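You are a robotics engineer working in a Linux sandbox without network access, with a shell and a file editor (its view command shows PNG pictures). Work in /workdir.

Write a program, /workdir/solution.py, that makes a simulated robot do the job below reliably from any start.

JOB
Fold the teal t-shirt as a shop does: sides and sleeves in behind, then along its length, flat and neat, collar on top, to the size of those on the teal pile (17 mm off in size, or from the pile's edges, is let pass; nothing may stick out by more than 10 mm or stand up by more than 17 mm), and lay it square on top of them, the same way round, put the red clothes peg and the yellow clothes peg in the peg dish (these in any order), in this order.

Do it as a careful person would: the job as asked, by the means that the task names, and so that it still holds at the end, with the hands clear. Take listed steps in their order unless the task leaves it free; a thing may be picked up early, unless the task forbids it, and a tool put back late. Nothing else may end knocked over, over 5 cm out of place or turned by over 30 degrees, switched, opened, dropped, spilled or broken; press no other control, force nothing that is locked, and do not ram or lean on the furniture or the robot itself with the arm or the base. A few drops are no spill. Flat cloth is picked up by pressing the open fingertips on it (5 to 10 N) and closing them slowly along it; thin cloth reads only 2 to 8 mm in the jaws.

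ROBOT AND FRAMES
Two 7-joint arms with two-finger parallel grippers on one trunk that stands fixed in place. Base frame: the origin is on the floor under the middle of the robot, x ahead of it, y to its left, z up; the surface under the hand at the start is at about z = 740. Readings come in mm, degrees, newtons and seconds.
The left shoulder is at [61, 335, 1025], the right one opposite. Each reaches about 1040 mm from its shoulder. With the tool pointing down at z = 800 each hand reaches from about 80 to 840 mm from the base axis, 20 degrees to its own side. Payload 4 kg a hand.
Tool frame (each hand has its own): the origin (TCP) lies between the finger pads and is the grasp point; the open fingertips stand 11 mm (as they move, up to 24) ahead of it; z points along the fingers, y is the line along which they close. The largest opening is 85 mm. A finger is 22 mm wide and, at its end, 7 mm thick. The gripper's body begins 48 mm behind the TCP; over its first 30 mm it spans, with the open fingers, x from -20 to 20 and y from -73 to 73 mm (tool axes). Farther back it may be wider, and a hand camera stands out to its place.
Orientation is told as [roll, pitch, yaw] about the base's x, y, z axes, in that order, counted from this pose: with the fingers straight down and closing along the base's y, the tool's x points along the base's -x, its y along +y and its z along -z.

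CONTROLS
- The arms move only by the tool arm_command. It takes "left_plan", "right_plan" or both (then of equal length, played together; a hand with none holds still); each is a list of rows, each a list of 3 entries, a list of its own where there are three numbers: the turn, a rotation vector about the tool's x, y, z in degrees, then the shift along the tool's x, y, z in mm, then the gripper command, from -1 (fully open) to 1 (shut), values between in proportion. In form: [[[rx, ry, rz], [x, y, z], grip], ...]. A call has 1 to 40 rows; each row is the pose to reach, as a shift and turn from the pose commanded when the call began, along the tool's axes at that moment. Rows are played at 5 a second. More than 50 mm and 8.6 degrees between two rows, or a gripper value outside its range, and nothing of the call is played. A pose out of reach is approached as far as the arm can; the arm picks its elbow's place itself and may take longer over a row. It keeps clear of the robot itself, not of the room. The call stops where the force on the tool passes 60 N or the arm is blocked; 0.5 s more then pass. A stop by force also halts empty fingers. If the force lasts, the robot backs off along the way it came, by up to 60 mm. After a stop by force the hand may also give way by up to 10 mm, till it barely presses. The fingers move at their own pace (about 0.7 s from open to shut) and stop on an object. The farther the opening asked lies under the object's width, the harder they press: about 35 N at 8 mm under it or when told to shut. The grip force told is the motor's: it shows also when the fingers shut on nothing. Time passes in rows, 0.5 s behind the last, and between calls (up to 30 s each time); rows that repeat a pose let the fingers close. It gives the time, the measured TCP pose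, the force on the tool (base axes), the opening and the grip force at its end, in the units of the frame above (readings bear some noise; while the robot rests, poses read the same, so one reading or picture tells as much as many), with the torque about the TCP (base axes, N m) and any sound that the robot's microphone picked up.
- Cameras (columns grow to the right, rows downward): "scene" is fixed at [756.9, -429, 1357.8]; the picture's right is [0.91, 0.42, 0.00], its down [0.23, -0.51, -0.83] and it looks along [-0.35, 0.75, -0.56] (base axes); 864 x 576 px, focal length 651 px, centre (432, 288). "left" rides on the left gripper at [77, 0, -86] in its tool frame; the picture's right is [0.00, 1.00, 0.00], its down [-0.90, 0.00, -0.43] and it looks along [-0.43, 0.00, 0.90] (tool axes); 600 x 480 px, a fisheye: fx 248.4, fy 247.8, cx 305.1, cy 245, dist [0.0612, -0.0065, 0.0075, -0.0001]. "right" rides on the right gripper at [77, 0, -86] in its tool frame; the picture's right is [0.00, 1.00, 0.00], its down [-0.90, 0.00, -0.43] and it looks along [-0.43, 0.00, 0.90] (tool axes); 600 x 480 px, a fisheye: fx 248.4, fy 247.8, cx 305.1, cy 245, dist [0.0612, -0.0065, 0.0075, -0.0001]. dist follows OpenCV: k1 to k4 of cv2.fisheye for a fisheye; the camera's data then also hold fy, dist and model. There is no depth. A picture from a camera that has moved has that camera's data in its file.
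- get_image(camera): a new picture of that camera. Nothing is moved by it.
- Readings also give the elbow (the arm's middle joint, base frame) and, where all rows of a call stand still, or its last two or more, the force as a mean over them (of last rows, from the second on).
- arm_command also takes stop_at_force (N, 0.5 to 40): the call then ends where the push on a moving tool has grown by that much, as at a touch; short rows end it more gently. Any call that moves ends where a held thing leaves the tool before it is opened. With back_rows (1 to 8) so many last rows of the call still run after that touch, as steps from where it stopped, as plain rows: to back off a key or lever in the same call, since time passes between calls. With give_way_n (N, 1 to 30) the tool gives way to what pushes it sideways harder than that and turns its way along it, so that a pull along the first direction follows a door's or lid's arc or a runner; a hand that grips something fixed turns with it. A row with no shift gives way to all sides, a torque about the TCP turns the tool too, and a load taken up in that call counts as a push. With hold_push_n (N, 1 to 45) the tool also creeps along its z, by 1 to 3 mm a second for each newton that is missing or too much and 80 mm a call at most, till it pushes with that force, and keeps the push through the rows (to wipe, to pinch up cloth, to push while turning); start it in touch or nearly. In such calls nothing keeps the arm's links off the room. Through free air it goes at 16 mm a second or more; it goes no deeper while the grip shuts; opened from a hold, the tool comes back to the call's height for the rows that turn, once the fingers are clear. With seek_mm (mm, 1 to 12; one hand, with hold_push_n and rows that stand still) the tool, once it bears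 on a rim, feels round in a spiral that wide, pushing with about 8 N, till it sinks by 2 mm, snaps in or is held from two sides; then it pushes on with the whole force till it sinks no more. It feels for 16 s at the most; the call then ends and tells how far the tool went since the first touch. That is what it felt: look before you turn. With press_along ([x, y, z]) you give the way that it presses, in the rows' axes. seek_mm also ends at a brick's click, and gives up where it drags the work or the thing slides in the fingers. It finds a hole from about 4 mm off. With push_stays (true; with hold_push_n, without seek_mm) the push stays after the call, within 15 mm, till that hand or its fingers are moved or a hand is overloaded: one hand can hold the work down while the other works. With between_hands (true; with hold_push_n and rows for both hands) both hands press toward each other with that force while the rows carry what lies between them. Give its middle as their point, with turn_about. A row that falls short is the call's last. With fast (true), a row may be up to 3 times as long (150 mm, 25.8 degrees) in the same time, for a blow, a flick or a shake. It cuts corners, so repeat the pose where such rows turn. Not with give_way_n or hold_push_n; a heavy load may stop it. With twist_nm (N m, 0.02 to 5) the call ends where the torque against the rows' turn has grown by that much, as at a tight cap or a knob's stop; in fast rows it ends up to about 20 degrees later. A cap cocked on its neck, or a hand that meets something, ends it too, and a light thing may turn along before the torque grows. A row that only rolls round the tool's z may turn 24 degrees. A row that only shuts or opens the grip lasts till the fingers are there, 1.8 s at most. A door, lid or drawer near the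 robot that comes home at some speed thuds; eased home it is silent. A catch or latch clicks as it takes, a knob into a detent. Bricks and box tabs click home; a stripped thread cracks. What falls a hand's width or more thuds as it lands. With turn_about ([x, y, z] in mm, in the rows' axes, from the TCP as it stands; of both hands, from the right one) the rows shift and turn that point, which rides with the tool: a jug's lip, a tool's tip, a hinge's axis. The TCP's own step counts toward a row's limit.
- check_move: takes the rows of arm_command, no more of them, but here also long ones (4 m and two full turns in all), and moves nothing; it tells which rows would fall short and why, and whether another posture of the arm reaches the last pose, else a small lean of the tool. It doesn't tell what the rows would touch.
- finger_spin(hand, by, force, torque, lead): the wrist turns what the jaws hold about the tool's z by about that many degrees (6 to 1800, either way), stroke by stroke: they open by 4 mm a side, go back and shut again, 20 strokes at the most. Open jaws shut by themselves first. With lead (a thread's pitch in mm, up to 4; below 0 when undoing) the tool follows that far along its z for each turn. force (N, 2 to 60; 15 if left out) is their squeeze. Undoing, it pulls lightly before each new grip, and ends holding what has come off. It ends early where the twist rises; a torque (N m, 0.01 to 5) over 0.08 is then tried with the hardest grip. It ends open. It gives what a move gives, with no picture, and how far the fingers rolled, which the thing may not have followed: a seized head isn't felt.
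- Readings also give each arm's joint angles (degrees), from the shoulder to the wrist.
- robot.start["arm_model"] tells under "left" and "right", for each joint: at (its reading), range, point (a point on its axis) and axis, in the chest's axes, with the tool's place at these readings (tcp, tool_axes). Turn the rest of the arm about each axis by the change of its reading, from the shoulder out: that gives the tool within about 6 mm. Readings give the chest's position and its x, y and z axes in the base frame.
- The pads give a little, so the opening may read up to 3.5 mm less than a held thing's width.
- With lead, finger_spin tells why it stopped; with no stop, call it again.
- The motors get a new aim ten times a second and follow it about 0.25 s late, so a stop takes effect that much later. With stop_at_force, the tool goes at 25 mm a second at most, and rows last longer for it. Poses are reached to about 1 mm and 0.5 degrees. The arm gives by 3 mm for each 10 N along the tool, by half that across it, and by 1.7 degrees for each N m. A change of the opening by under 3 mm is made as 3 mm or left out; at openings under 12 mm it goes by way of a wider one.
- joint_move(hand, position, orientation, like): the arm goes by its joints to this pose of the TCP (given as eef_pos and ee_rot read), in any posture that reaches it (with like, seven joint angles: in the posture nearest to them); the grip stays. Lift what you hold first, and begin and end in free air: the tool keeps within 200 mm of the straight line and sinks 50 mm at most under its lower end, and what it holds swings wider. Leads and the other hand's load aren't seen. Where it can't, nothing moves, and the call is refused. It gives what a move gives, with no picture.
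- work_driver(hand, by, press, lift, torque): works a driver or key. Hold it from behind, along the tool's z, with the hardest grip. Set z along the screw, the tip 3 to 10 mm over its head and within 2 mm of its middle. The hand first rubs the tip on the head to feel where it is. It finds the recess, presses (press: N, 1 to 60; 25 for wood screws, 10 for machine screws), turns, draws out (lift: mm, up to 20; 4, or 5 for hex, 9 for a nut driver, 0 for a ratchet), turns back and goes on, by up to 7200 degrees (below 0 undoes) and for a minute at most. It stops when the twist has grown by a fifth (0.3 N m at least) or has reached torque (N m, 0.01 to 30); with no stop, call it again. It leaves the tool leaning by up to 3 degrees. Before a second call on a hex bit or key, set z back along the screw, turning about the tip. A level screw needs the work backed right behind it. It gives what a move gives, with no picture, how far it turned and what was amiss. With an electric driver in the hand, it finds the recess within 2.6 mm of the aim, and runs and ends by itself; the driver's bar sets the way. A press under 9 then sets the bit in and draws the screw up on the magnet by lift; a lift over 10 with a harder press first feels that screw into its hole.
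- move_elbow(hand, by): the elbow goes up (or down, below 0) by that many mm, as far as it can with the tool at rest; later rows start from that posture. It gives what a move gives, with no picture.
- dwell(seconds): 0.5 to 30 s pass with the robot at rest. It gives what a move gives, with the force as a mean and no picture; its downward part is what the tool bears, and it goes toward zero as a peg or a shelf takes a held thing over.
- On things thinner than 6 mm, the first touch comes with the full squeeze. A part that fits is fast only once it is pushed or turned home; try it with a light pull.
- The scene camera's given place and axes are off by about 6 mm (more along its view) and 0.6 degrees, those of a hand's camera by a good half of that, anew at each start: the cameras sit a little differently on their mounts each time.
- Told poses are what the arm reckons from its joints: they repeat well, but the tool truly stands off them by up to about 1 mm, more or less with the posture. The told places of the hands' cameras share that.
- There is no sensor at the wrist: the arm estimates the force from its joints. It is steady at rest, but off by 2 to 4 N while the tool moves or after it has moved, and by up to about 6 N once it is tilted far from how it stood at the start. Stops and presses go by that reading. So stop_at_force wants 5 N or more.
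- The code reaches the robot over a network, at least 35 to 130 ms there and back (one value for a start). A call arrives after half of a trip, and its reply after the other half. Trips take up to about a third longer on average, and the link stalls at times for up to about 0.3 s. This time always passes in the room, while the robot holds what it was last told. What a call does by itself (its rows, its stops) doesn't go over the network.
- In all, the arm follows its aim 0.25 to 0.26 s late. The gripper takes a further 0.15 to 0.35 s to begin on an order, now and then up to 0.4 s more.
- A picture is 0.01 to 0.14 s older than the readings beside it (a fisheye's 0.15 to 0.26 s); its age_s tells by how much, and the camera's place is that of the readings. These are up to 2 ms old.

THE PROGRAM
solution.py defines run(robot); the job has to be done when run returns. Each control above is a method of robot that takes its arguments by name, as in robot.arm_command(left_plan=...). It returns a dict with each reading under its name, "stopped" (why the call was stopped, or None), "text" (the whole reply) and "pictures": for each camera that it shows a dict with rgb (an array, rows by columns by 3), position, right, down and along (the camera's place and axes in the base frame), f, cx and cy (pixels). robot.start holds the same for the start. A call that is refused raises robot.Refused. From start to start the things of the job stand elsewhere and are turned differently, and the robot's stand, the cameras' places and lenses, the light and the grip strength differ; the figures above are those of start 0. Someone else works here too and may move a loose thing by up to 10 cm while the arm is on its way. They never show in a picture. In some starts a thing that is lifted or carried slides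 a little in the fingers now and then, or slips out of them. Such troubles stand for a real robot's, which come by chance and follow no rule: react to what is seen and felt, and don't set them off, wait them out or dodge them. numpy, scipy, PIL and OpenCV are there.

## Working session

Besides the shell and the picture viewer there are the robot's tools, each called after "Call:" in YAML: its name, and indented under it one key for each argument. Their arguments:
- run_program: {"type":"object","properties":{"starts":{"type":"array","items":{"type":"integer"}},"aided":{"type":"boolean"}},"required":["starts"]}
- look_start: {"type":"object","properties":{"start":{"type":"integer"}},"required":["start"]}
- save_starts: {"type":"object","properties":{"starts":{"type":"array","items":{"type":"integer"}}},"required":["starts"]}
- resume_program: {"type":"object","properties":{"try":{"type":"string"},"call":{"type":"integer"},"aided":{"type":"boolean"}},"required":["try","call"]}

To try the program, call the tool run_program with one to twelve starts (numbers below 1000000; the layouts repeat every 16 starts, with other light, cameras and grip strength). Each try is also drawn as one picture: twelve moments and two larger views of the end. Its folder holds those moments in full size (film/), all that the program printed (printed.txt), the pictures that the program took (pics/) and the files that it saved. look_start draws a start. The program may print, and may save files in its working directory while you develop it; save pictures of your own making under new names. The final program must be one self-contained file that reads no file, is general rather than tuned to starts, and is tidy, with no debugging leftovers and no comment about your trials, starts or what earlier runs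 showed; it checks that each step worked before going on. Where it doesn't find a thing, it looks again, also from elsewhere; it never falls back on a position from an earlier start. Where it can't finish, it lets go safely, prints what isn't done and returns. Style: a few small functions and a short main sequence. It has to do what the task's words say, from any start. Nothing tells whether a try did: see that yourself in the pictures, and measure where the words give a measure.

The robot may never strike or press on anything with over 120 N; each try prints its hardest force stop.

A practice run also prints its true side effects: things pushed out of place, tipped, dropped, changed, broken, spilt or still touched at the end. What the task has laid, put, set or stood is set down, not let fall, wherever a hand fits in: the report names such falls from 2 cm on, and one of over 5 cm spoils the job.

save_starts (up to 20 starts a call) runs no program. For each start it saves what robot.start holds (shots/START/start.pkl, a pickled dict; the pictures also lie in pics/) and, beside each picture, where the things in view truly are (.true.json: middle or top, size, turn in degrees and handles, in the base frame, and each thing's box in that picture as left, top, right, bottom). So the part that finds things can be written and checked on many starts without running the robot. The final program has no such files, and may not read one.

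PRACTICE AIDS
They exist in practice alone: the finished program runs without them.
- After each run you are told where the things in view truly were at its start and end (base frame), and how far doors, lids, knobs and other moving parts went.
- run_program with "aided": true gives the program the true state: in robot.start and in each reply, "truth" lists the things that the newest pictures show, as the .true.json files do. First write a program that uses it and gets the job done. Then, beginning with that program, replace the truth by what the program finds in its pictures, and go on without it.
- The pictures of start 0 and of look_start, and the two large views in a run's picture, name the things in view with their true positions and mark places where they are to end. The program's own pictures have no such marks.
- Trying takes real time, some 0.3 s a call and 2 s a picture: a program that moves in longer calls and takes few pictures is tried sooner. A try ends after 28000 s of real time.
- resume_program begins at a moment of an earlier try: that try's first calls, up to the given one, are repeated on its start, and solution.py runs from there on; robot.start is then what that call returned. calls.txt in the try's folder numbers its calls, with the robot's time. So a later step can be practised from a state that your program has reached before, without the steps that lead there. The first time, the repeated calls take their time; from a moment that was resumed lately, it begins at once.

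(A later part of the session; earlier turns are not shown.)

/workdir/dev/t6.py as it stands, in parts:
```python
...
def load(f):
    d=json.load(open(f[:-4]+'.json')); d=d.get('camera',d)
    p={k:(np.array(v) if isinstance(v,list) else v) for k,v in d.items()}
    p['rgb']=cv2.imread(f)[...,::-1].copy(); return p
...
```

View /workdir/runs/046_start108/film.png

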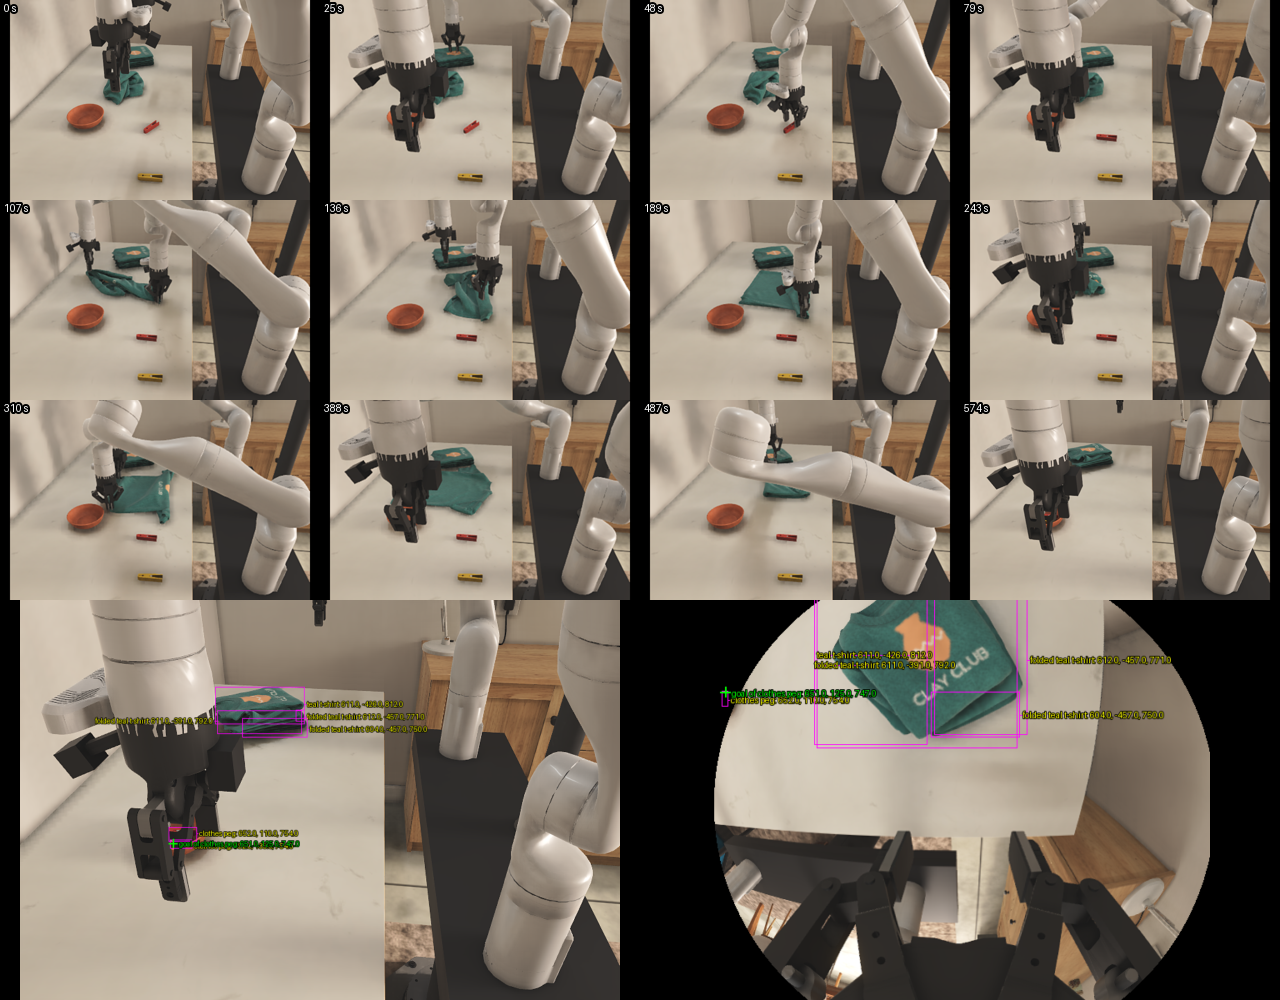

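```bash
cd /workdir; sed -n 105,196p runs/046_start108/log.txt | cut -c1-135 | grep -v truth | grep -E '^##|R n|>' ; python - <<'E'
import cv2,glob,numpy as np
rows=[]
for k,ids in ((108,range(1,13)),(137,range(1,16))):
    ims=[cv2.resize(cv2.imread(f'/workdir/runs/046_start{k}/dbg_{i:02d}.png'),(200,200),interpolation=cv2.INTER_AREA) for i in ids]
    while len(ims)%8: ims.append(ims[0]*0)
    rows+=[np.hstack(ims[i:i+8]) for i in range(0,len(ims),8)]
cv2.imwrite('/workdir/pics/m.png',np.vstack(rows))
E
```

```text
## dbg 5 call 82
## hem [644, -154] 356
## lay_by_hem t=200 call 82 05:32
  204.9 R n16 [616, -292, 850, 184, 0, 0, 30, 2] err 1.1 w 29.4 F [0, -2, 0] j [0, 42, -8, 77, 6, 61, -4] real 5
  216.6 R n7 [616, -292, 738, 184, 0, 0, 0, 0] err 4.9 w 0.9 F [0, 1, 7] j [1, 51, -6, 82, 7, 47, -5] real 92
  220.3 R n14 [437, -280, 1270, 184, 12, 6, 0, 0] err 30.4 w 0.0 F [-1, 0, 1] j [-3, 6, -8, 61, -3, 103, -2] real 37
     > stopped in row 14 (right hand): the held thing left the tool; the commanded pose is now the measured one
## TROUBLE in carry the cloth was lost or an arm was stopped
## TROUBLE in lay_by_hem the cloth was lost or an arm was stopped
## put_down t=220 call 85 05:34
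  221.5 R n3 [446, -280, 1291, 184, 10, 5, 60, 0] err 0.6 w 60.5 F [-1, 0, 0] j [-2, 9, -8, 47, -2, 113, -3] real 6
  224.5 R n11 [440, -480, 1020, 180, 0, 0, 60, 0] err 0.9 w 60.5 F [-1, 0, 1] j [-20, 14, 3, 91, -1, 74, 23] real 15
  239.5 R n10 [465, -126, 1100, 180, 0, 0, 85, 0] err 1.4 w 85.2 F [-1, -1, 1] j [19, 20, -11, 71, 4, 90, -30] real 3
## dbg 6 call 93
## take_both_ends t=240 call 93 05:36
  243.2 R n10 [613, -273, 850, 186, 0, 0, 40, 0] err 0.5 w 40.0 F [0, -1, 0] j [2, 43, -8, 77, 6, 61, -4] real 3
  245.4 R n7 [613, -273, 738, 186, 0, 0, 0, 0] err 5.5 w 3.7 F [0, 3, 9] j [2, 51, -7, 82, 7, 47, -5] real 17
  250.1 R n16 [581, -163, 1340, 186, 30, 12, 0, 0] err 1.8 w 3.7 F [-2, 0, 0] j [11, 17, -10, 35, 2, 96, -13] real 39
  252.8 R n10 [331, -44, 1340, 186, 18, 18, 0, 0] err 1.6 w 3.7 F [-2, 0, 2] j [30, 1, -18, 51, 1, 103, -40] real 19
  259.6 R n26 [767, -220, 785, 186, 6, 0, 0, 0] err 0.6 w 3.7 F [-2, -1, 1] j [8, 65, -5, 42, 6, 68, -5] real 49
## dbg 7 call 100
## lay_by_tips t=273 call 102 05:40
  277.1 R n13 [767, -220, 1210, 186, 36, 12, 0, 0] err 1.3 w 3.7 F [-2, 0, 1] j [0, 31, -11, 44, -1, 68, -2] real 36
  282.0 R n17 [760, -337, 1210, 109, 36, 0, 0, 0] err 1.0 w 3.1 F [-1, 0, 0] j [2, 29, 6, 46, -5, 70, -68] real 50
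  287.4 R n22 [365, -337, 760, 109, 0, 0, 0, 0] err 1.8 w 2.8 F [-1, 0, 0] j [0, 29, 3, 133, -6, 18, -63] real 51
  288.7 R n1 [365, -337, 760, 109, 0, 0, 40, 0] err 2.1 w 40.0 F [-1, -1, 1] j [0, 30, 3, 133, -6, 18, -63] real 12
  290.1 R n4 [337, -347, 820, 109, 0, 0, 40, 0] err 1.3 w 40.0 F [0, 0, 1] j [-2, 17, 3, 134, -2, 29, -64] real 8
  297.3 R n12 [465, -126, 1100, 180, 0, 0, 85, 0] err 0.6 w 85.2 F [-2, 0, 1] j [16, 20, -16, 70, 6, 90, -32] real 4
## dbg 8 call 110
## hem [622, -97] 6
## lay_by_hem t=297 call 110 05:43
  301.9 R n14 [624, -235, 850, 155, 0, 0, 30, 0] err 1.4 w 30.1 F [-1, 0, 0] j [6, 44, -7, 73, 5, 62, -38] real 4
  309.9 R n7 [624, -235, 738, 155, 0, 0, 0, 0] err 4.1 w 4.7 F [-1, 2, 7] j [6, 53, -7, 78, 7, 49, -40] real 63
  314.3 R n14 [441, -257, 1270, 155, 12, 6, 0, 0] err 0.9 w 4.3 F [-2, 0, 1] j [-1, 6, -9, 56, -3, 106, -35] real 31
  318.2 R n11 [679, -339, 1270, 202, 30, 0, 0, 0] err 0.5 w 4.3 F [-2, 0, 1] j [-5, 25, -10, 36, 6, 89, 20] real 29
  324.4 R n23 [705, 4, 748, 238, 6, 0, 0, 0] err 1.8 w 4.0 F [-1, 0, 0] j [25, 70, -11, 38, 15, 68, 23] real 44
  325.8 R n1 [705, 4, 748, 238, 6, 0, 30, 0] err 1.6 w 30.1 F [-1, -1, 0] j [25, 71, -12, 36, 15, 69, 24] real 8
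  327.2 R n4 [731, -12, 808, 238, 6, 0, 30, 0] err 1.4 w 30.1 F [-1, 1, -1] j [24, 71, -12, 23, 14, 81, 28] real 8
  334.3 R n12 [465, -126, 1100, 180, 0, 0, 85, 0] err 0.8 w 85.2 F [0, 0, 1] j [22, 20, -7, 71, 2, 90, -28] real 4
## dbg 9 call 120
## hem [572, 22] 84
## lay_by_hem t=334 call 120 05:46
  339.2 R n16 [436, 9, 850, 182, 18, 1, 32, 0] err 1.1 w 31.9 F [-1, -1, -1] j [49, 30, -2, 105, 25, 35, -68] real 4
  347.2 R n7 [436, 9, 738, 182, 18, 1, 0, -11] err 3.3 w 4.3 F [-1, 0, 8] j [54, 42, 6, 108, 30, 19, -75] real 48
  351.5 R n14 [410, -170, 1270, 182, 12, 12, 0, -11] err 0.8 w 4.3 F [-3, -1, 1] j [5, 4, -13, 58, -7, 102, -18] real 26
  356.1 R n15 [255, -267, 1270, 275, 18, 6, 0, -11] err 0.7 w 4.0 F [-2, 0, 0] j [19, -23, -1, 79, 0, 104, 74] real 25
  363.6 R n27 [730, -267, 748, 275, 0, 0, 0, -11] err 0.9 w 4.0 F [-1, 0, 2] j [8, 65, 6, 48, -6, 68, 91] real 44
  365.0 R n1 [730, -267, 748, 275, 0, 0, 30, -11] err 0.6 w 30.1 F [0, 0, 1] j [8, 65, 6, 48, -6, 67, 91] real 7
  367.1 R n4 [760, -264, 808, 275, 0, 0, 30, -11] err 0.7 w 30.1 F [-1, -1, 1] j [8, 68, 6, 30, -5, 82, 90] real 9
  375.0 R n14 [465, -126, 1100, 180, 0, 0, 85, -11] err 1.6 w 85.2 F [-1, -1, 0] j [43, 21, 28, 70, -10, 91, -18] real 3
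## dbg 10 call 130
## hem [748, -136] 3
## flat False length 404 body [[-156, 157], [-159, 157], [-197, 157]] neck [-68, 62] chest [-235, 213]
```

View /workdir/pics/m.png

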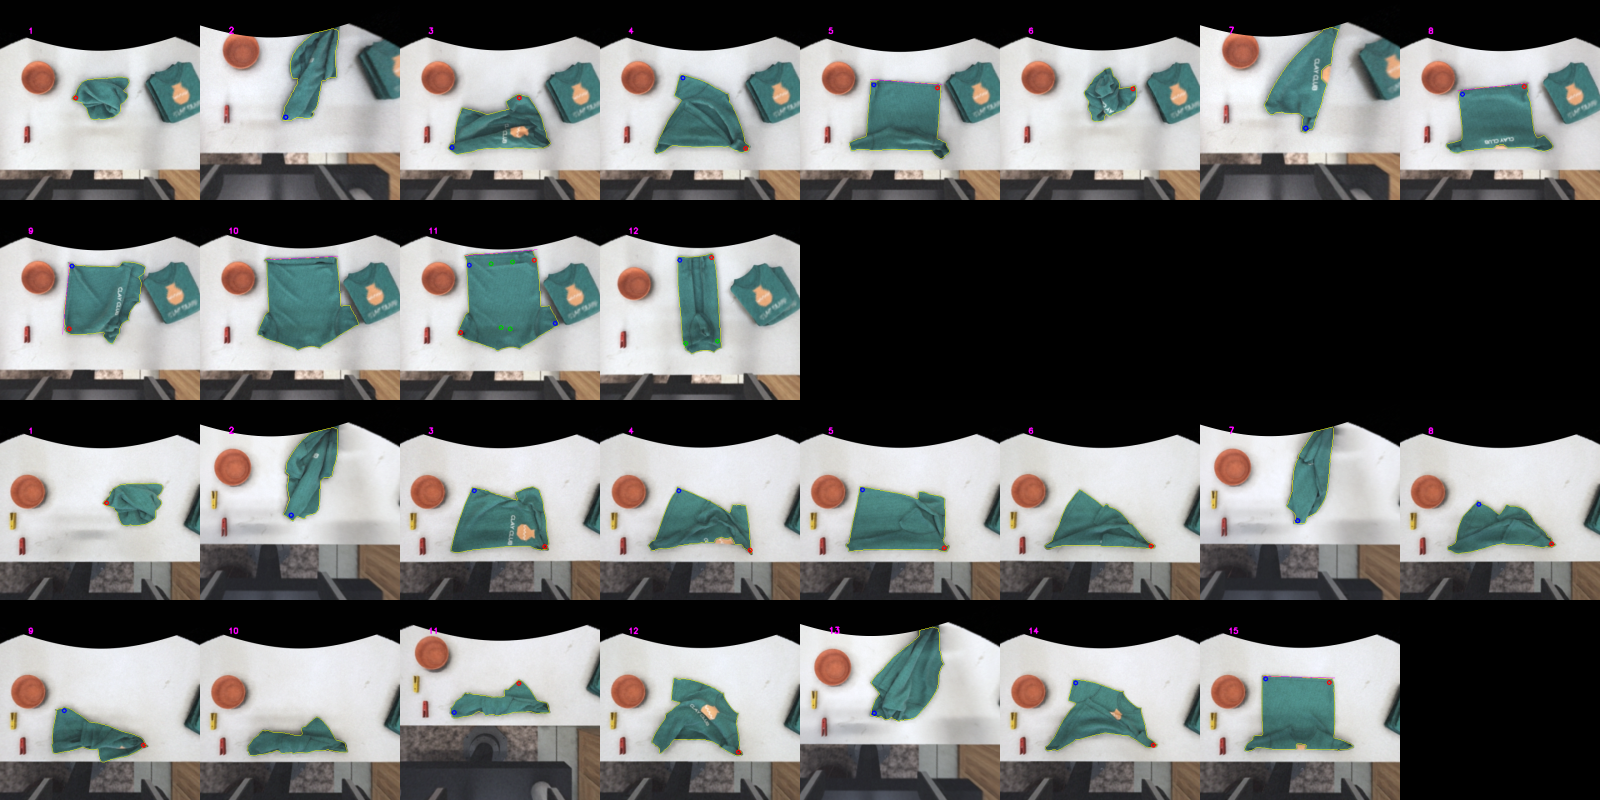

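```bash
cd /workdir; sed -n 208,233p runs/046_start108/log.txt | cut -c1-150; ls runs/046_start108/film; python - <<'E'
import cv2,numpy as np
a=[cv2.imread(f'/workdir/runs/046_start108/dbg_{i}.png')[200:700,330:880] for i in (11,12)]
cv2.imwrite('/workdir/pics/m.png',np.hstack(a)); print(cv2.imread('/workdir/runs/046_start108/dbg_11.png').shape)
E
```

```text
## fold_sides t=391 call 135 05:49
  394.9 R n10 [440, -480, 1020, 180, 0, 0, 85, -4] err 0.3 w 84.9 F [-1, 1, 1] j [7, 17, 38, 92, -11, 74, 33] real 2
  401.1 R n23 [738, -277, 850, 200, 17, 12, 28, -4] err 0.9 w 28.5 F [-2, -1, 1] j [8, 48, 19, 71, -35, 51, 43] real 4
  401.1 L n23 [461, -371, 850, 155, 22, -22, 28, -11] err 1.0 w 28.5 F [0, 0, 1] j [48, 65, -45, 52, 64, 53, -68] real 4
  409.1 R n7 [738, -277, 738, 200, 17, 6, 0, -11] err 3.3 w 3.7 F [0, 1, 6] j [12, 57, 20, 74, -36, 38, 43] real 45
  409.1 L n7 [461, -371, 738, 155, 22, -10, 0, -11] err 3.6 w 2.8 F [-1, 2, 5] j [58, 79, -41, 30, 62, 64, -59] real 45
  413.1 R n10 [731, -182, 748, 200, 17, 6, 0, -11] err 1.6 w 3.7 F [-1, -1, 3] j [22, 57, 22, 73, -34, 39, 32] real 24
  413.1 L n10 [443, -132, 748, 155, 16, -10, 0, -11] err 1.7 w 2.8 F [0, 1, -1] j [30, 55, -40, 93, 68, 40, -80] real 24
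  414.3 R n1 [731, -182, 748, 200, 17, 6, 28, -11] err 1.8 w 27.6 F [-2, -1, 1] j [22, 57, 22, 73, -34, 39, 32] real 6
  414.3 L n1 [443, -132, 748, 155, 16, -10, 28, -11] err 1.7 w 27.6 F [0, 2, -1] j [30, 55, -40, 93, 68, 40, -80] real 6
  415.8 R n4 [723, -160, 808, 200, 17, 6, 28, -11] err 1.3 w 27.6 F [-2, -1, 0] j [26, 52, 26, 72, -32, 45, 28] real 5
  415.8 L n4 [453, -112, 808, 155, 16, -10, 28, -11] err 1.6 w 27.6 F [1, 1, 1] j [25, 50, -45, 93, 62, 45, -72] real 5
  420.7 L n17 [440, 480, 1020, 180, 0, 0, 28, -11] err 1.7 w 27.6 F [0, 0, -2] j [-65, 32, -73, 87, 31, 84, -9] real 4
  420.7 R n17 [440, -480, 1020, 180, 0, 0, 28, -11] err 0.9 w 27.6 F [-1, -1, -1] j [10, 18, 44, 89, -13, 78, 34] real 4
  425.5 L n16 [716, 7, 850, 164, 12, -9, 28, -11] err 1.6 w 27.6 F [1, 0, 2] j [9, 66, -53, 46, 49, 69, -28] real 3
  425.5 R n16 [420, 45, 850, 186, 18, 8, 28, -11] err 1.9 w 27.6 F [-1, -1, 1] j [67, 30, 24, 107, -9, 27, -35] real 3
  433.4 L n7 [716, 7, 738, 164, 12, -3, 0, -9] err 4.8 w 4.7 F [-1, 1, 5] j [13, 73, -48, 47, 55, 64, -33] real 38
  433.4 R n7 [420, 45, 738, 186, 18, 2, 0, -11] err 4.4 w 4.3 F [-2, -3, 10] j [69, 45, 24, 106, -10, 20, -39] real 38
  436.6 L n8 [724, -88, 748, 164, 12, -9, 0, -9] err 1.4 w 3.1 F [-1, -1, 3] j [21, 79, -52, 31, 53, 67, -29] real 24
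  436.6 R n8 [437, -171, 748, 186, 6, 2, 0, -11] err 1.8 w 4.3 F [1, 0, 1] j [27, 36, 7, 118, -11, 20, -5] real 24
  438.7 L n1 [724, -88, 748, 164, 12, -9, 28, -9] err 1.2 w 27.9 F [-1, 0, 0] j [22, 79, -52, 29, 53, 68, -29] real 16
  438.7 R n1 [437, -171, 748, 186, 6, 2, 28, -11] err 1.0 w 28.5 F [0, -1, 0] j [28, 36, 7, 118, -11, 20, -5] real 16
  440.8 L n4 [717, -110, 808, 164, 12, -9, 28, -9] err 1.6 w 27.9 F [1, 1, 0] j [26, 76, -52, 22, 50, 75, -27] real 9
  440.8 R n4 [440, -194, 808, 186, 6, 2, 28, -11] err 0.8 w 28.5 F [-1, -1, 0] j [26, 28, 9, 117, -9, 30, -4] real 9
  444.9 L n17 [440, 480, 1020, 180, 0, 0, 28, -9] err 2.1 w 28.5 F [0, 1, -2] j [-66, 32, -74, 88, 31, 83, -9] real 5
  447.0 R n7 [488, -146, 1100, 180, 0, 0, 85, -11] err 1.0 w 84.9 F [-1, -1, 0] j [32, 22, 15, 67, -6, 91, -18] real 2
00_0s.png
01_25s.png
02_48s.png
03_79s.png
04_107s.png
05_136s.png
06_189s.png
07_243s.png
08_310s.png
09_388s.png
10_487s.png
11_574s.png
(440, 440, 3)
```

View /workdir/pics/m.png

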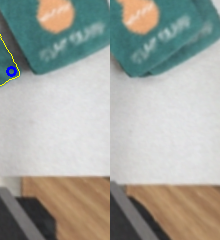

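```bash
cd /workdir; python - <<'E'
import json,glob
j=json.load(open('shots/146/pics/000_scene.true.json')); print(j.keys())
for k,v in j.items():
    if isinstance(v,list):
        for t in v:
            if 'shirt' in t.get('name',''): print(json.dumps(t)[:520])
    else: print(k,str(v)[:300])
E
for k in 146 115 116 154 158 133 111 151; do grep -A1 '^## on pile' runs/046_start$k/log.txt | sed 's/, /,/g' | cut -c1-210; done
```

```text
dict_keys(['time_s', 'things'])
time_s 0.0
{"name": "teal t-shirt", "centre": [566.0, 77.0, 766.0], "corners": [[692.0, 32.0, 747.0], [554.0, 191.0, 748.0], [450.0, 66.0, 746.0], [540.0, -20.0, 771.0]], "top_z": 813.0, "own_corners": [[585.0, 78.0, 741.0], [531.0, 117.0, 741.0], [497.0, 142.0, 745.0], [656.0, 36.0, 741.0]], "lies_open": 0.24, "neck": [520.0, 182.0, 741.0], "box": [373, 401, 536, 576]}
## on pile True print [2,-4] turn -0.7 a [-115,119] edges [[-86,92],[-86,94],[-87,100],[-90,103],[-91,95]] pile [668,-277,-2,221,180]
##   true {'corners': [[98,95],[-108,90],[-110,-83],[100,-89]],'own_corners': [[83,78],[91,-34],[50,-35],[-1,19]],'neck': [108,-3]} top 832.0
## on pile True print [-10,-7] turn 0.4 a [-112,111] edges [[-89,92],[-90,94],[-100,102],[-110,108],[-110,103]] pile [592,-426,3,223,184]
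##   true {'corners': [[102,-114],[95,106],[-104,86],[-105,-86]],'own_corners': [[101,90],[112,-94],[13,-54],[42,28]],'neck': [101,-8]} top 833.0
## on pile True print [-6,2] turn 1.2 a [-115,121] edges [[-98,97],[-98,98],[-103,101],[-103,100],[-100,102]] pile [444,-519,-14,222,183]
##   true {'corners': [[85,105],[-104,95],[-102,-97],[93,-97]],'own_corners': [[87,66],[88,-59],[18,23],[24,-40]],'neck': [108,0]} top 834.0
## on pile True print [0,2] turn 2.3 a [-110,120] edges [[-87,92],[-89,90],[-93,94],[-99,101],[-100,102]] pile [614,-429,0,219,180]
##   true {'corners': [[87,-103],[86,104],[-110,86],[-105,-86]],'own_corners': [[95,71],[98,-48],[55,-41],[38,17]],'neck': [106,8]} top 831.0
## on pile True print [4,1] turn 2.9 a [-113,127] edges [[-97,98],[-100,98],[-106,104],[-109,110],[-107,99]] pile [466,-540,4,220,181]
##   true {'corners': [[106,-93],[105,91],[-110,92],[-104,-94]],'own_corners': [[81,85],[90,-72],[48,-14],[48,7]],'neck': [118,4]} top 835.0
## on pile True print [-4,4] turn 1.4 a [-117,112] edges [[-86,96],[-84,94],[-85,98],[-86,101],[-81,97]] pile [426,-362,-24,220,181]
##   true {'corners': [[92,93],[-110,93],[-106,-89],[103,-73]],'own_corners': [[85,76],[87,-44],[16,-24],[-23,16]],'neck': [101,6]} top 835.0
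## on pile False print [5,11] turn 5.1 a [-111,128] edges [[-90,95],[-95,98],[-103,104],[-109,108],[-117,108]] pile [647,-439,27,220,181]
##   true {'corners': [[95,-111],[95,109],[-109,86],[-100,-85]],'own_corners': [[83,79],[92,-83],[80,-8],[52,-16]],'neck': [119,13]} top 837.0
## on pile True print [-6,6] turn 2.5 a [-116,117] edges [[-89,94],[-83,98],[-85,102],[-86,103],[-84,104]] pile [450,-366,-6,220,181]
##   true {'corners': [[91,103],[-105,90],[-100,-89],[106,-76]],'own_corners': [[84,107],[96,-44],[45,-49],[1,23]],'neck': [104,2]} top 831.0
```

```bash
cd /workdir; cat dev/p/2see.py dev/p/7pegs.py
```

```text
# ---------------------------------------------------------------- seeing

FINGERS_IN_PICTURE = np.array([(175, 268), (245, 268), (262, 375), (350, 375), (368, 268), (440, 268), (545, 480), (65, 480)])
PEG_HUES = {"red": (-25, 22), "yellow": (32, 75)}
Pile = namedtuple("Pile", "frame length width top")
Dish = namedtuple("Dish", "centre radius")
DISH_RIM, DISH_FLOOR = TABLE + 42, TABLE + 7
PRINT_BELOW_TOP = 5
# The shirt when flat: the hem's width, its length, and half its outline from the hem to the neck.
HEM, LENGTH = 317.0, 430.0
HALF_SHIRT = np.array([(0, HEM / 2), (-255, HEM / 2), (-265, 195), (-345, 225), (-400, 125), (-LENGTH, 50)])


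def pixels(picture, points):
    x, y, z = ((points - picture["position"]) @ picture[axis] for axis in ("right", "down", "along"))
    off_axis = np.hypot(x, y) + 1e-9
    angle = np.arctan2(off_axis, z)
    scale = angle * np.polyval([*picture["dist"][::-1], 1], angle ** 2) / off_axis
    return np.stack([picture["cx"] + picture["f"] * scale * x, picture["cy"] + picture["fy"] * scale * y], -1)


def disc(radius):
    return cv2.getStructuringElement(cv2.MORPH_ELLIPSE, (2 * radius + 1, 2 * radius + 1))


def area(outline):
    return cv2.contourArea(np.float32(outline))


def middle(outline):
    moments = cv2.moments(np.float32(outline))
    return np.array([moments["m10"], moments["m01"]]) / moments["m00"]


def rectangle(frame, length, width):
    return frame.base(np.array([(1, 1), (-1, 1), (-1, -1), (1, -1)]) * [length / 2, width / 2])


class View:
    """A hand camera's picture, redrawn as a map of the plane at height z, with the table's colour as white."""

    def __init__(self, picture, centre, z=TABLE + 4, half=400, cell=2.0):
        self.eye, self.z, self.cell, self.corner = picture["position"], z, cell, np.asarray(centre) - half
        steps = np.arange(0, 2 * half, cell)
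        spots = pixels(picture, np.stack(np.meshgrid(self.corner[0] + steps, self.corner[1] + steps, [z]), -1)[:, :, 0]).astype(np.float32)
        clear = cv2.circle(np.zeros(picture["rgb"].shape[:2], np.uint8), (int(picture["cx"]), int(picture["cy"])), 285, 1, -1)
        self.seen = cv2.remap(cv2.fillPoly(clear, [FINGERS_IN_PICTURE], 0), spots, None, cv2.INTER_NEAREST) > 0
        rgb = cv2.remap(cv2.GaussianBlur(picture["rgb"], (0, 0), 0.6), spots, None, cv2.INTER_LINEAR).astype(np.float32) + 1
        pale = rgb.min(2)
        self.rgb = rgb / np.median(rgb[self.seen & (pale > 0.75 * np.percentile(pale[self.seen], 95))], 0)
        red, green, blue = self.rgb.transpose(2, 0, 1)
        self.teal = self.seen & (green > 1.24 * red) & (green > 0.85 * blue) & (blue > 1.05 * red)
        self.hue = np.degrees(np.arctan2(0.866 * (green - blue), red - (green + blue) / 2))
        self.orange = self.seen & (red > 1.4 * blue) & (red > 1.2 * green) & (red > 0.2)

    def outlines(self, mask, least=0):
        """The outlines of a mask's blobs in the base frame, the largest first."""
        found = cv2.findContours(mask.astype(np.uint8), cv2.RETR_EXTERNAL, cv2.CHAIN_APPROX_NONE)[0]
        found = [self.corner + contour[:, 0] * self.cell for contour in found]
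        return sorted((outline for outline in found if area(outline) > least), key=area, reverse=True)

    def inside(self, outline):
        cells = np.round((outline - self.corner) / self.cell).astype(np.int32)
        return cv2.fillPoly(np.zeros(self.seen.shape, np.uint8), [cells], 1) > 0

    def moved_to(self, points, z, to):
        """Where points at height z appear on the plane at height `to`."""
        return self.eye[:2] + (points - self.eye[:2]) * (self.eye[2] - to) / (self.eye[2] - z)

    def cloth(self, pile=None):
        """The outlines of teal things, without the pile if that is given."""
        mask = cv2.morphologyEx(self.teal.astype(np.uint8), cv2.MORPH_CLOSE, disc(1))
        if pile:
            corners = rectangle(pile.frame, pile.length + 22, pile.width + 22)
            corners = np.r_[self.moved_to(corners, TABLE, self.z), self.moved_to(corners, pile.top, self.z)]
            mask[self.inside(cv2.convexHull(np.float32(corners))[:, 0])] = 0
        return self.outlines(cv2.morphologyEx(mask, cv2.MORPH_OPEN, disc(1)), 8000)

    def print_on(self, cloth):
        """The outline of the orange print on a piece of cloth, if it shows."""
        pale = (self.inside(cloth) & ~self.teal & (self.rgb[..., 0] > 0.36)).astype(np.uint8)
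        for outline in self.outlines(cv2.morphologyEx(pale, cv2.MORPH_OPEN, disc(int(6 / self.cell))), 300):
            red, _, blue = np.median(self.rgb[self.inside(outline)], 0)
            if red > 1.2 * blue:
                return outline

    def ink_on(self, cloth):
        """Where a piece of cloth is printed: lighter and less teal than the rest of it."""
        inner, red = cv2.erode(np.uint8(self.inside(cloth)), disc(int(12 / self.cell))) > 0, self.rgb[..., 0]
        warmth, plain = red / self.rgb[..., 1], self.inside(cloth) & self.teal
        return inner & (warmth > np.median(warmth[plain]) + 0.17) & (red > 1.45 * np.percentile(red[plain], 30))

    def lettering_on(self, cloth):
        """Whether the line of lettering, which is wider than the print, shows on a piece of cloth."""
        ink = self.ink_on(cloth)
        return ink.sum() > 20 and max(cv2.minAreaRect(np.float32(np.argwhere(ink)))[1]) * self.cell > 95

    def table(self):
        """The table's near edge (x) and its left edge (y)."""
        pale = (self.rgb.min(2) > 0.58) & (self.rgb.min(2) > 0.75 * self.rgb.max(2)) & self.seen
        top = self.inside(self.outlines(cv2.morphologyEx(pale.astype(np.uint8), cv2.MORPH_OPEN, disc(6)))[0])
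        near = int(np.percentile(top.argmax(1)[top.any(1)], 35))
        left = np.percentile(len(top) - top[::-1, near + 10:near + 130].argmax(0), 50)
        return tuple(self.corner + np.array([near, left]) * self.cell)

    def dish(self):
        for outline in self.outlines(cv2.morphologyEx(self.orange.astype(np.uint8), cv2.MORPH_OPEN, disc(5)), 9000):
            centre, radius = cv2.minEnclosingCircle(np.float32(outline))
            if radius < 100 and area(outline) > 0.8 * np.pi * radius ** 2:
                return Dish(np.array(centre), radius)

    def peg_in(self, dish, colour):
        """Whether something redder, or yellower, than the dish itself lies in it."""
        within = self.inside(dish.centre + unit(np.arange(0, 360, 10)) * 0.85 * dish.radius)
        off = self.hue - np.median(self.hue[within])
        differs = within & (off < -7 if colour == "red" else off > 14)
        return cv2.morphologyEx(np.uint8(differs), cv2.MORPH_OPEN, disc(1)).sum() * self.cell ** 2 > 130

    def pegs(self, colour):
        """The frames of the pegs of that colour that lie on the bare table."""
        red, _, blue = self.rgb.transpose(2, 0, 1)
        tint = (red - blue) / red
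        tint -= cv2.medianBlur(np.uint8(np.clip(tint, -0.5, 0.5) * 200 + 100), 2 * int(35 / self.cell) + 1) / 200 - 0.5
        low, high = PEG_HUES[colour]
        mask = (self.seen & (tint > 0.13) & (red > 0.2) & (self.hue > low) & (self.hue < high)).astype(np.uint8)
        bare, found = self.seen & (self.rgb.min(2) > np.maximum(0.72 * self.rgb.max(2), 0.33)), []
        for outline in self.outlines(cv2.morphologyEx(mask, cv2.MORPH_CLOSE, disc(int(6 / self.cell))), 350):
            centre, sides, _ = cv2.minAreaRect(np.float32(outline))
            around = self.inside(centre + (outline - centre) * 2) & ~self.inside(centre + (outline - centre) * 1.6)
            if 50 < max(sides) < 100 and 11 < min(sides) < 42 and bare[around].sum() > 0.72 * around.sum():
                moments = cv2.moments(np.float32(outline))
                heading = np.degrees(np.arctan2(2 * moments["mu11"], moments["mu20"] - moments["mu02"])) / 2
                own = Frame(middle(outline), heading).own(outline)
                found.append(Frame(middle(outline) + unit(heading) * (own[:, 0].max() + own[:, 0].min()) / 2, heading))
        return found


def crowding(values):
    """Where values crowd most, and how much they crowd."""
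    counts, edges = np.histogram(values, np.arange(-600, 600.5))
    counts = cv2.GaussianBlur(counts.astype(float), (0, 0), 2.0).ravel()
    return edges[counts.argmax()] + 0.5, (counts ** 2).sum()


def squared_up(outline, centre, heading, spread=40):
    """The frame in which an outline's straight edges run ahead and across; its origin stays at centre."""
    frames = [Frame(centre, heading + turn) for turn in np.arange(-spread, spread, 0.5)]
    return max(frames, key=lambda frame: sum(crowding(values)[1] for values in frame.own(outline).T))


def pile_in(view, top):
    """The pile in a view drawn at the height of its top: a rectangle with the print nearer to the collar than the lettering."""
    for cloth in view.cloth():
        mark = view.print_on(cloth)
        if mark is None or area(mark) < 1500:
            continue
        centre = middle(mark)
        lettering = view.ink_on(cloth) & ~view.inside(centre + (mark - centre) * 1.25)
        if lettering.any():
            away = centre - view.corner - np.argwhere(lettering)[:, ::-1].mean(0) * view.cell
            frame = squared_up(cloth[size(cloth - centre) < 180], centre, heading_of(away), 25)
            ahead, left = frame.own(cloth).T
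            rear, right, left_edge = (crowding(values)[0] for values in (ahead[ahead < 0], left[left < 0], left[left > 0]))
            front = ahead[np.abs(left) < 75].max()
            return Pile(Frame(frame.base([(front + rear) / 2, (right + left_edge) / 2]), frame.heading), front - rear, left_edge - right, top)


def inward(outline, reach=45):
    """For each point of an outline: the way into the cloth, and how far the point juts out."""
    steps = int(reach / size(np.diff(outline, axis=0)).mean())
    before, after = np.roll(outline, steps, 0), np.roll(outline, -steps, 0)
    normal = (after - before)[:, ::-1] * [-1, 1] * np.sign(cv2.contourArea(np.float32(outline), oriented=True))
    normal /= size(normal)[:, None] + 1e-9
    return normal, (((before + after) / 2 - outline) * normal).sum(1)


def tip_of(outline, score):
    """A spot to pinch, just inside the jutting point of the outline that scores best."""
    normal, jut = inward(outline)
    best = np.argmax(score + jut)
    return outline[best] + normal[best] * 17


def edges_between(own, near, far):
    """The right and the left limit of an outline (in its own frame) between two stations."""
    across = own[(own[:, 0] >= near) & (own[:, 0] <= far), 1]
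    return np.array([across.min(), across.max()]) if len(across) else np.zeros(2)


def edges_at(own, stations):
    return np.array([edges_between(own, a - 8, a + 8) for a in stations])


def centred(frame, stations, edges):
    """The frame moved onto the line that runs midway between these edges."""
    slope, offset = np.polyfit(stations, edges.mean(1), 1)
    return Frame(frame.base([0, offset]), frame.heading + np.degrees(slope))


def corner_of(own, side):
    """A spot to pinch in the far left (1) or far right (-1) corner of an outline."""
    return own[np.argmax(own @ [1, side])] - [14, side * 13]


def find_hem(outline, toward=None):
    """The hem, a straight edge between two parallel sides: a frame in its middle that looks outward."""
    best, least = None, 6.5
    for heading in np.arange(0, 360, 1.5) if toward is None else toward + np.arange(-30, 30, 1.5):
        frame = Frame(middle(outline), heading)
        own = frame.own(outline)
        end = np.median(own[own[:, 0] > own[:, 0].max() - 25, 0])
        right, left = np.median(edges_at(own, end - np.arange(30, 140, 20)), 0)
        if end > 70 and abs(left - right - HEM) < 26:
            model = [(end - a, b) for a in range(30, 140, 10) for b in (right, left)] + [(end, b) for b in np.linspace(right + 30, left - 30, 20)]
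            misses = size(np.array(model)[:, None] - own).min(1)
            miss = misses.mean() + 0.08 * abs(left - right - HEM)
            if miss < least and misses.max() < 24:
                best, least = Frame(frame.base([end, (left + right) / 2]), heading), miss
    return best


# ---------------------------------------------------------------- the pegs

PEG_PLACES = {"red": -15, "yellow": 15}


def find_peg(arms, room, colour, near=None):
    def on_table(view):
        return next((peg for peg in view.pegs(colour) if peg.origin[0] > room.near and peg.origin[1] < room.left), None)

    return search(arms, "left", on_table, TABLE + 10, f"the {colour} peg", near)


def yaw_along(heading, spot):
    """The left hand's yaw that sets its fingers either side of something that points this way."""
    facing = bearing("left", spot)
    return 180 + facing + wrapped(heading - facing, 180)


def pick_peg(arms, room, colour):
    peg = None
    for _ in range(6):
        peg = peg or find_peg(arms, room, colour)
        spot, yaw = peg.origin, yaw_along(peg.heading, peg.origin)
        arms.travel({"left": np.r_[spot - unit(yaw - 180) * 40, TABLE + 110]}, {"left": [yaw, 0, 0]}, 85)
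        peg = min(View(arms.picture("left"), spot, TABLE + 12, 170, 1.0).pegs(colour), key=lambda seen: size(seen.origin - spot), default=None)
        if peg is None or size(peg.origin - spot) > 25:
            continue
        attitude = {"left": [yaw_along(peg.heading, peg.origin), 0, 0]}
        arms.move({"left": [np.r_[peg.origin, TABLE + 55], np.r_[peg.origin, TABLE + 24]]}, attitude, 46)
        if arms.shift(["left"], [((0, 0, -21), 46)], stop_at_force=12):
            arms.shift(["left"], [((0, 0, 0), 0)])
            arms.shift(["left"], [((0, 0, 18), 0)])
            if 9 < arms.opening("left") < 30:
                return
        arms.shift(["left"], [((0, 0, 0), 46), ((0, 0, 60), 46)])
        peg = None
    raise Trouble(f"the {colour} peg could not be picked up")


def set_peg_down(arms, spot, floor):
    """Lowers the held peg onto a spot and opens."""
    attitude = {"left": arms.pose["left"][ATTITUDE]}
    if arms.opening("left") > 6:
        arms.move({"left": [np.r_[spot, max(arms.pose["left"][Z] - 60, floor + 55)], np.r_[spot, floor + 25]]}, attitude)
    if arms.opening("left") > 6:
        arms.shift(["left"], [((0, 0, floor + 4 - arms.pose["left"][Z]), 0)], stop_at_force=9)
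    gap = arms.opening("left") + 13
    arms.shift(["left"], [((0, 0, 0), gap), ((0, 0, 70), gap)])


def clear_pegs_away(arms, room):
    """Sets aside the pegs that lie where the shirt is to be spread."""
    limit = room.centre[1] + 295
    for _ in range(6):
        pegs = {colour: find_peg(arms, room, colour) for colour in PEG_HUES}
        colour = min(pegs, key=lambda colour: pegs[colour].origin[1])
        start = pegs.pop(colour).origin
        if start[1] > limit:
            return
        spots = np.stack(np.meshgrid(room.near + np.arange(70, 400, 10), np.arange(limit + 25, room.left - 55, 10)), -1).reshape(-1, 2)
        if not len(spots):
            return
        free = np.min([room.margins(spots).min(0), size(spots - pegs.popitem()[1].origin) - 35, size(spots - SHOULDER["left"][:2]) - 230], 0)
        spot = spots[np.argmax(np.minimum(free, 75) - 0.05 * size(spots - start))]
        pick_peg(arms, room, colour)
        arms.move({"left": [np.r_[place, TABLE + 60] for place in np.linspace(arms.pose["left"][:2], spot, 3)]}, {"left": [180, 0, 0]})
        set_peg_down(arms, spot, TABLE)


def lies_in_dish(arms, room, colour):
    room.dish = find_dish(arms, room.dish.centre)
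    return View(arms.picture("left"), room.dish.centre, DISH_RIM, 200, 1.0).peg_in(room.dish, colour)


def put_peg_in_dish(arms, room, colour):
    for _ in range(4):
        pick_peg(arms, room, colour)
        room.dish = find_dish(arms, room.dish.centre)
        set_peg_down(arms, room.dish.centre + [0, PEG_PLACES[colour]], DISH_FLOOR + 2)
        if lies_in_dish(arms, room, colour):
            return
    raise Trouble(f"the {colour} peg did not get into the dish")
```

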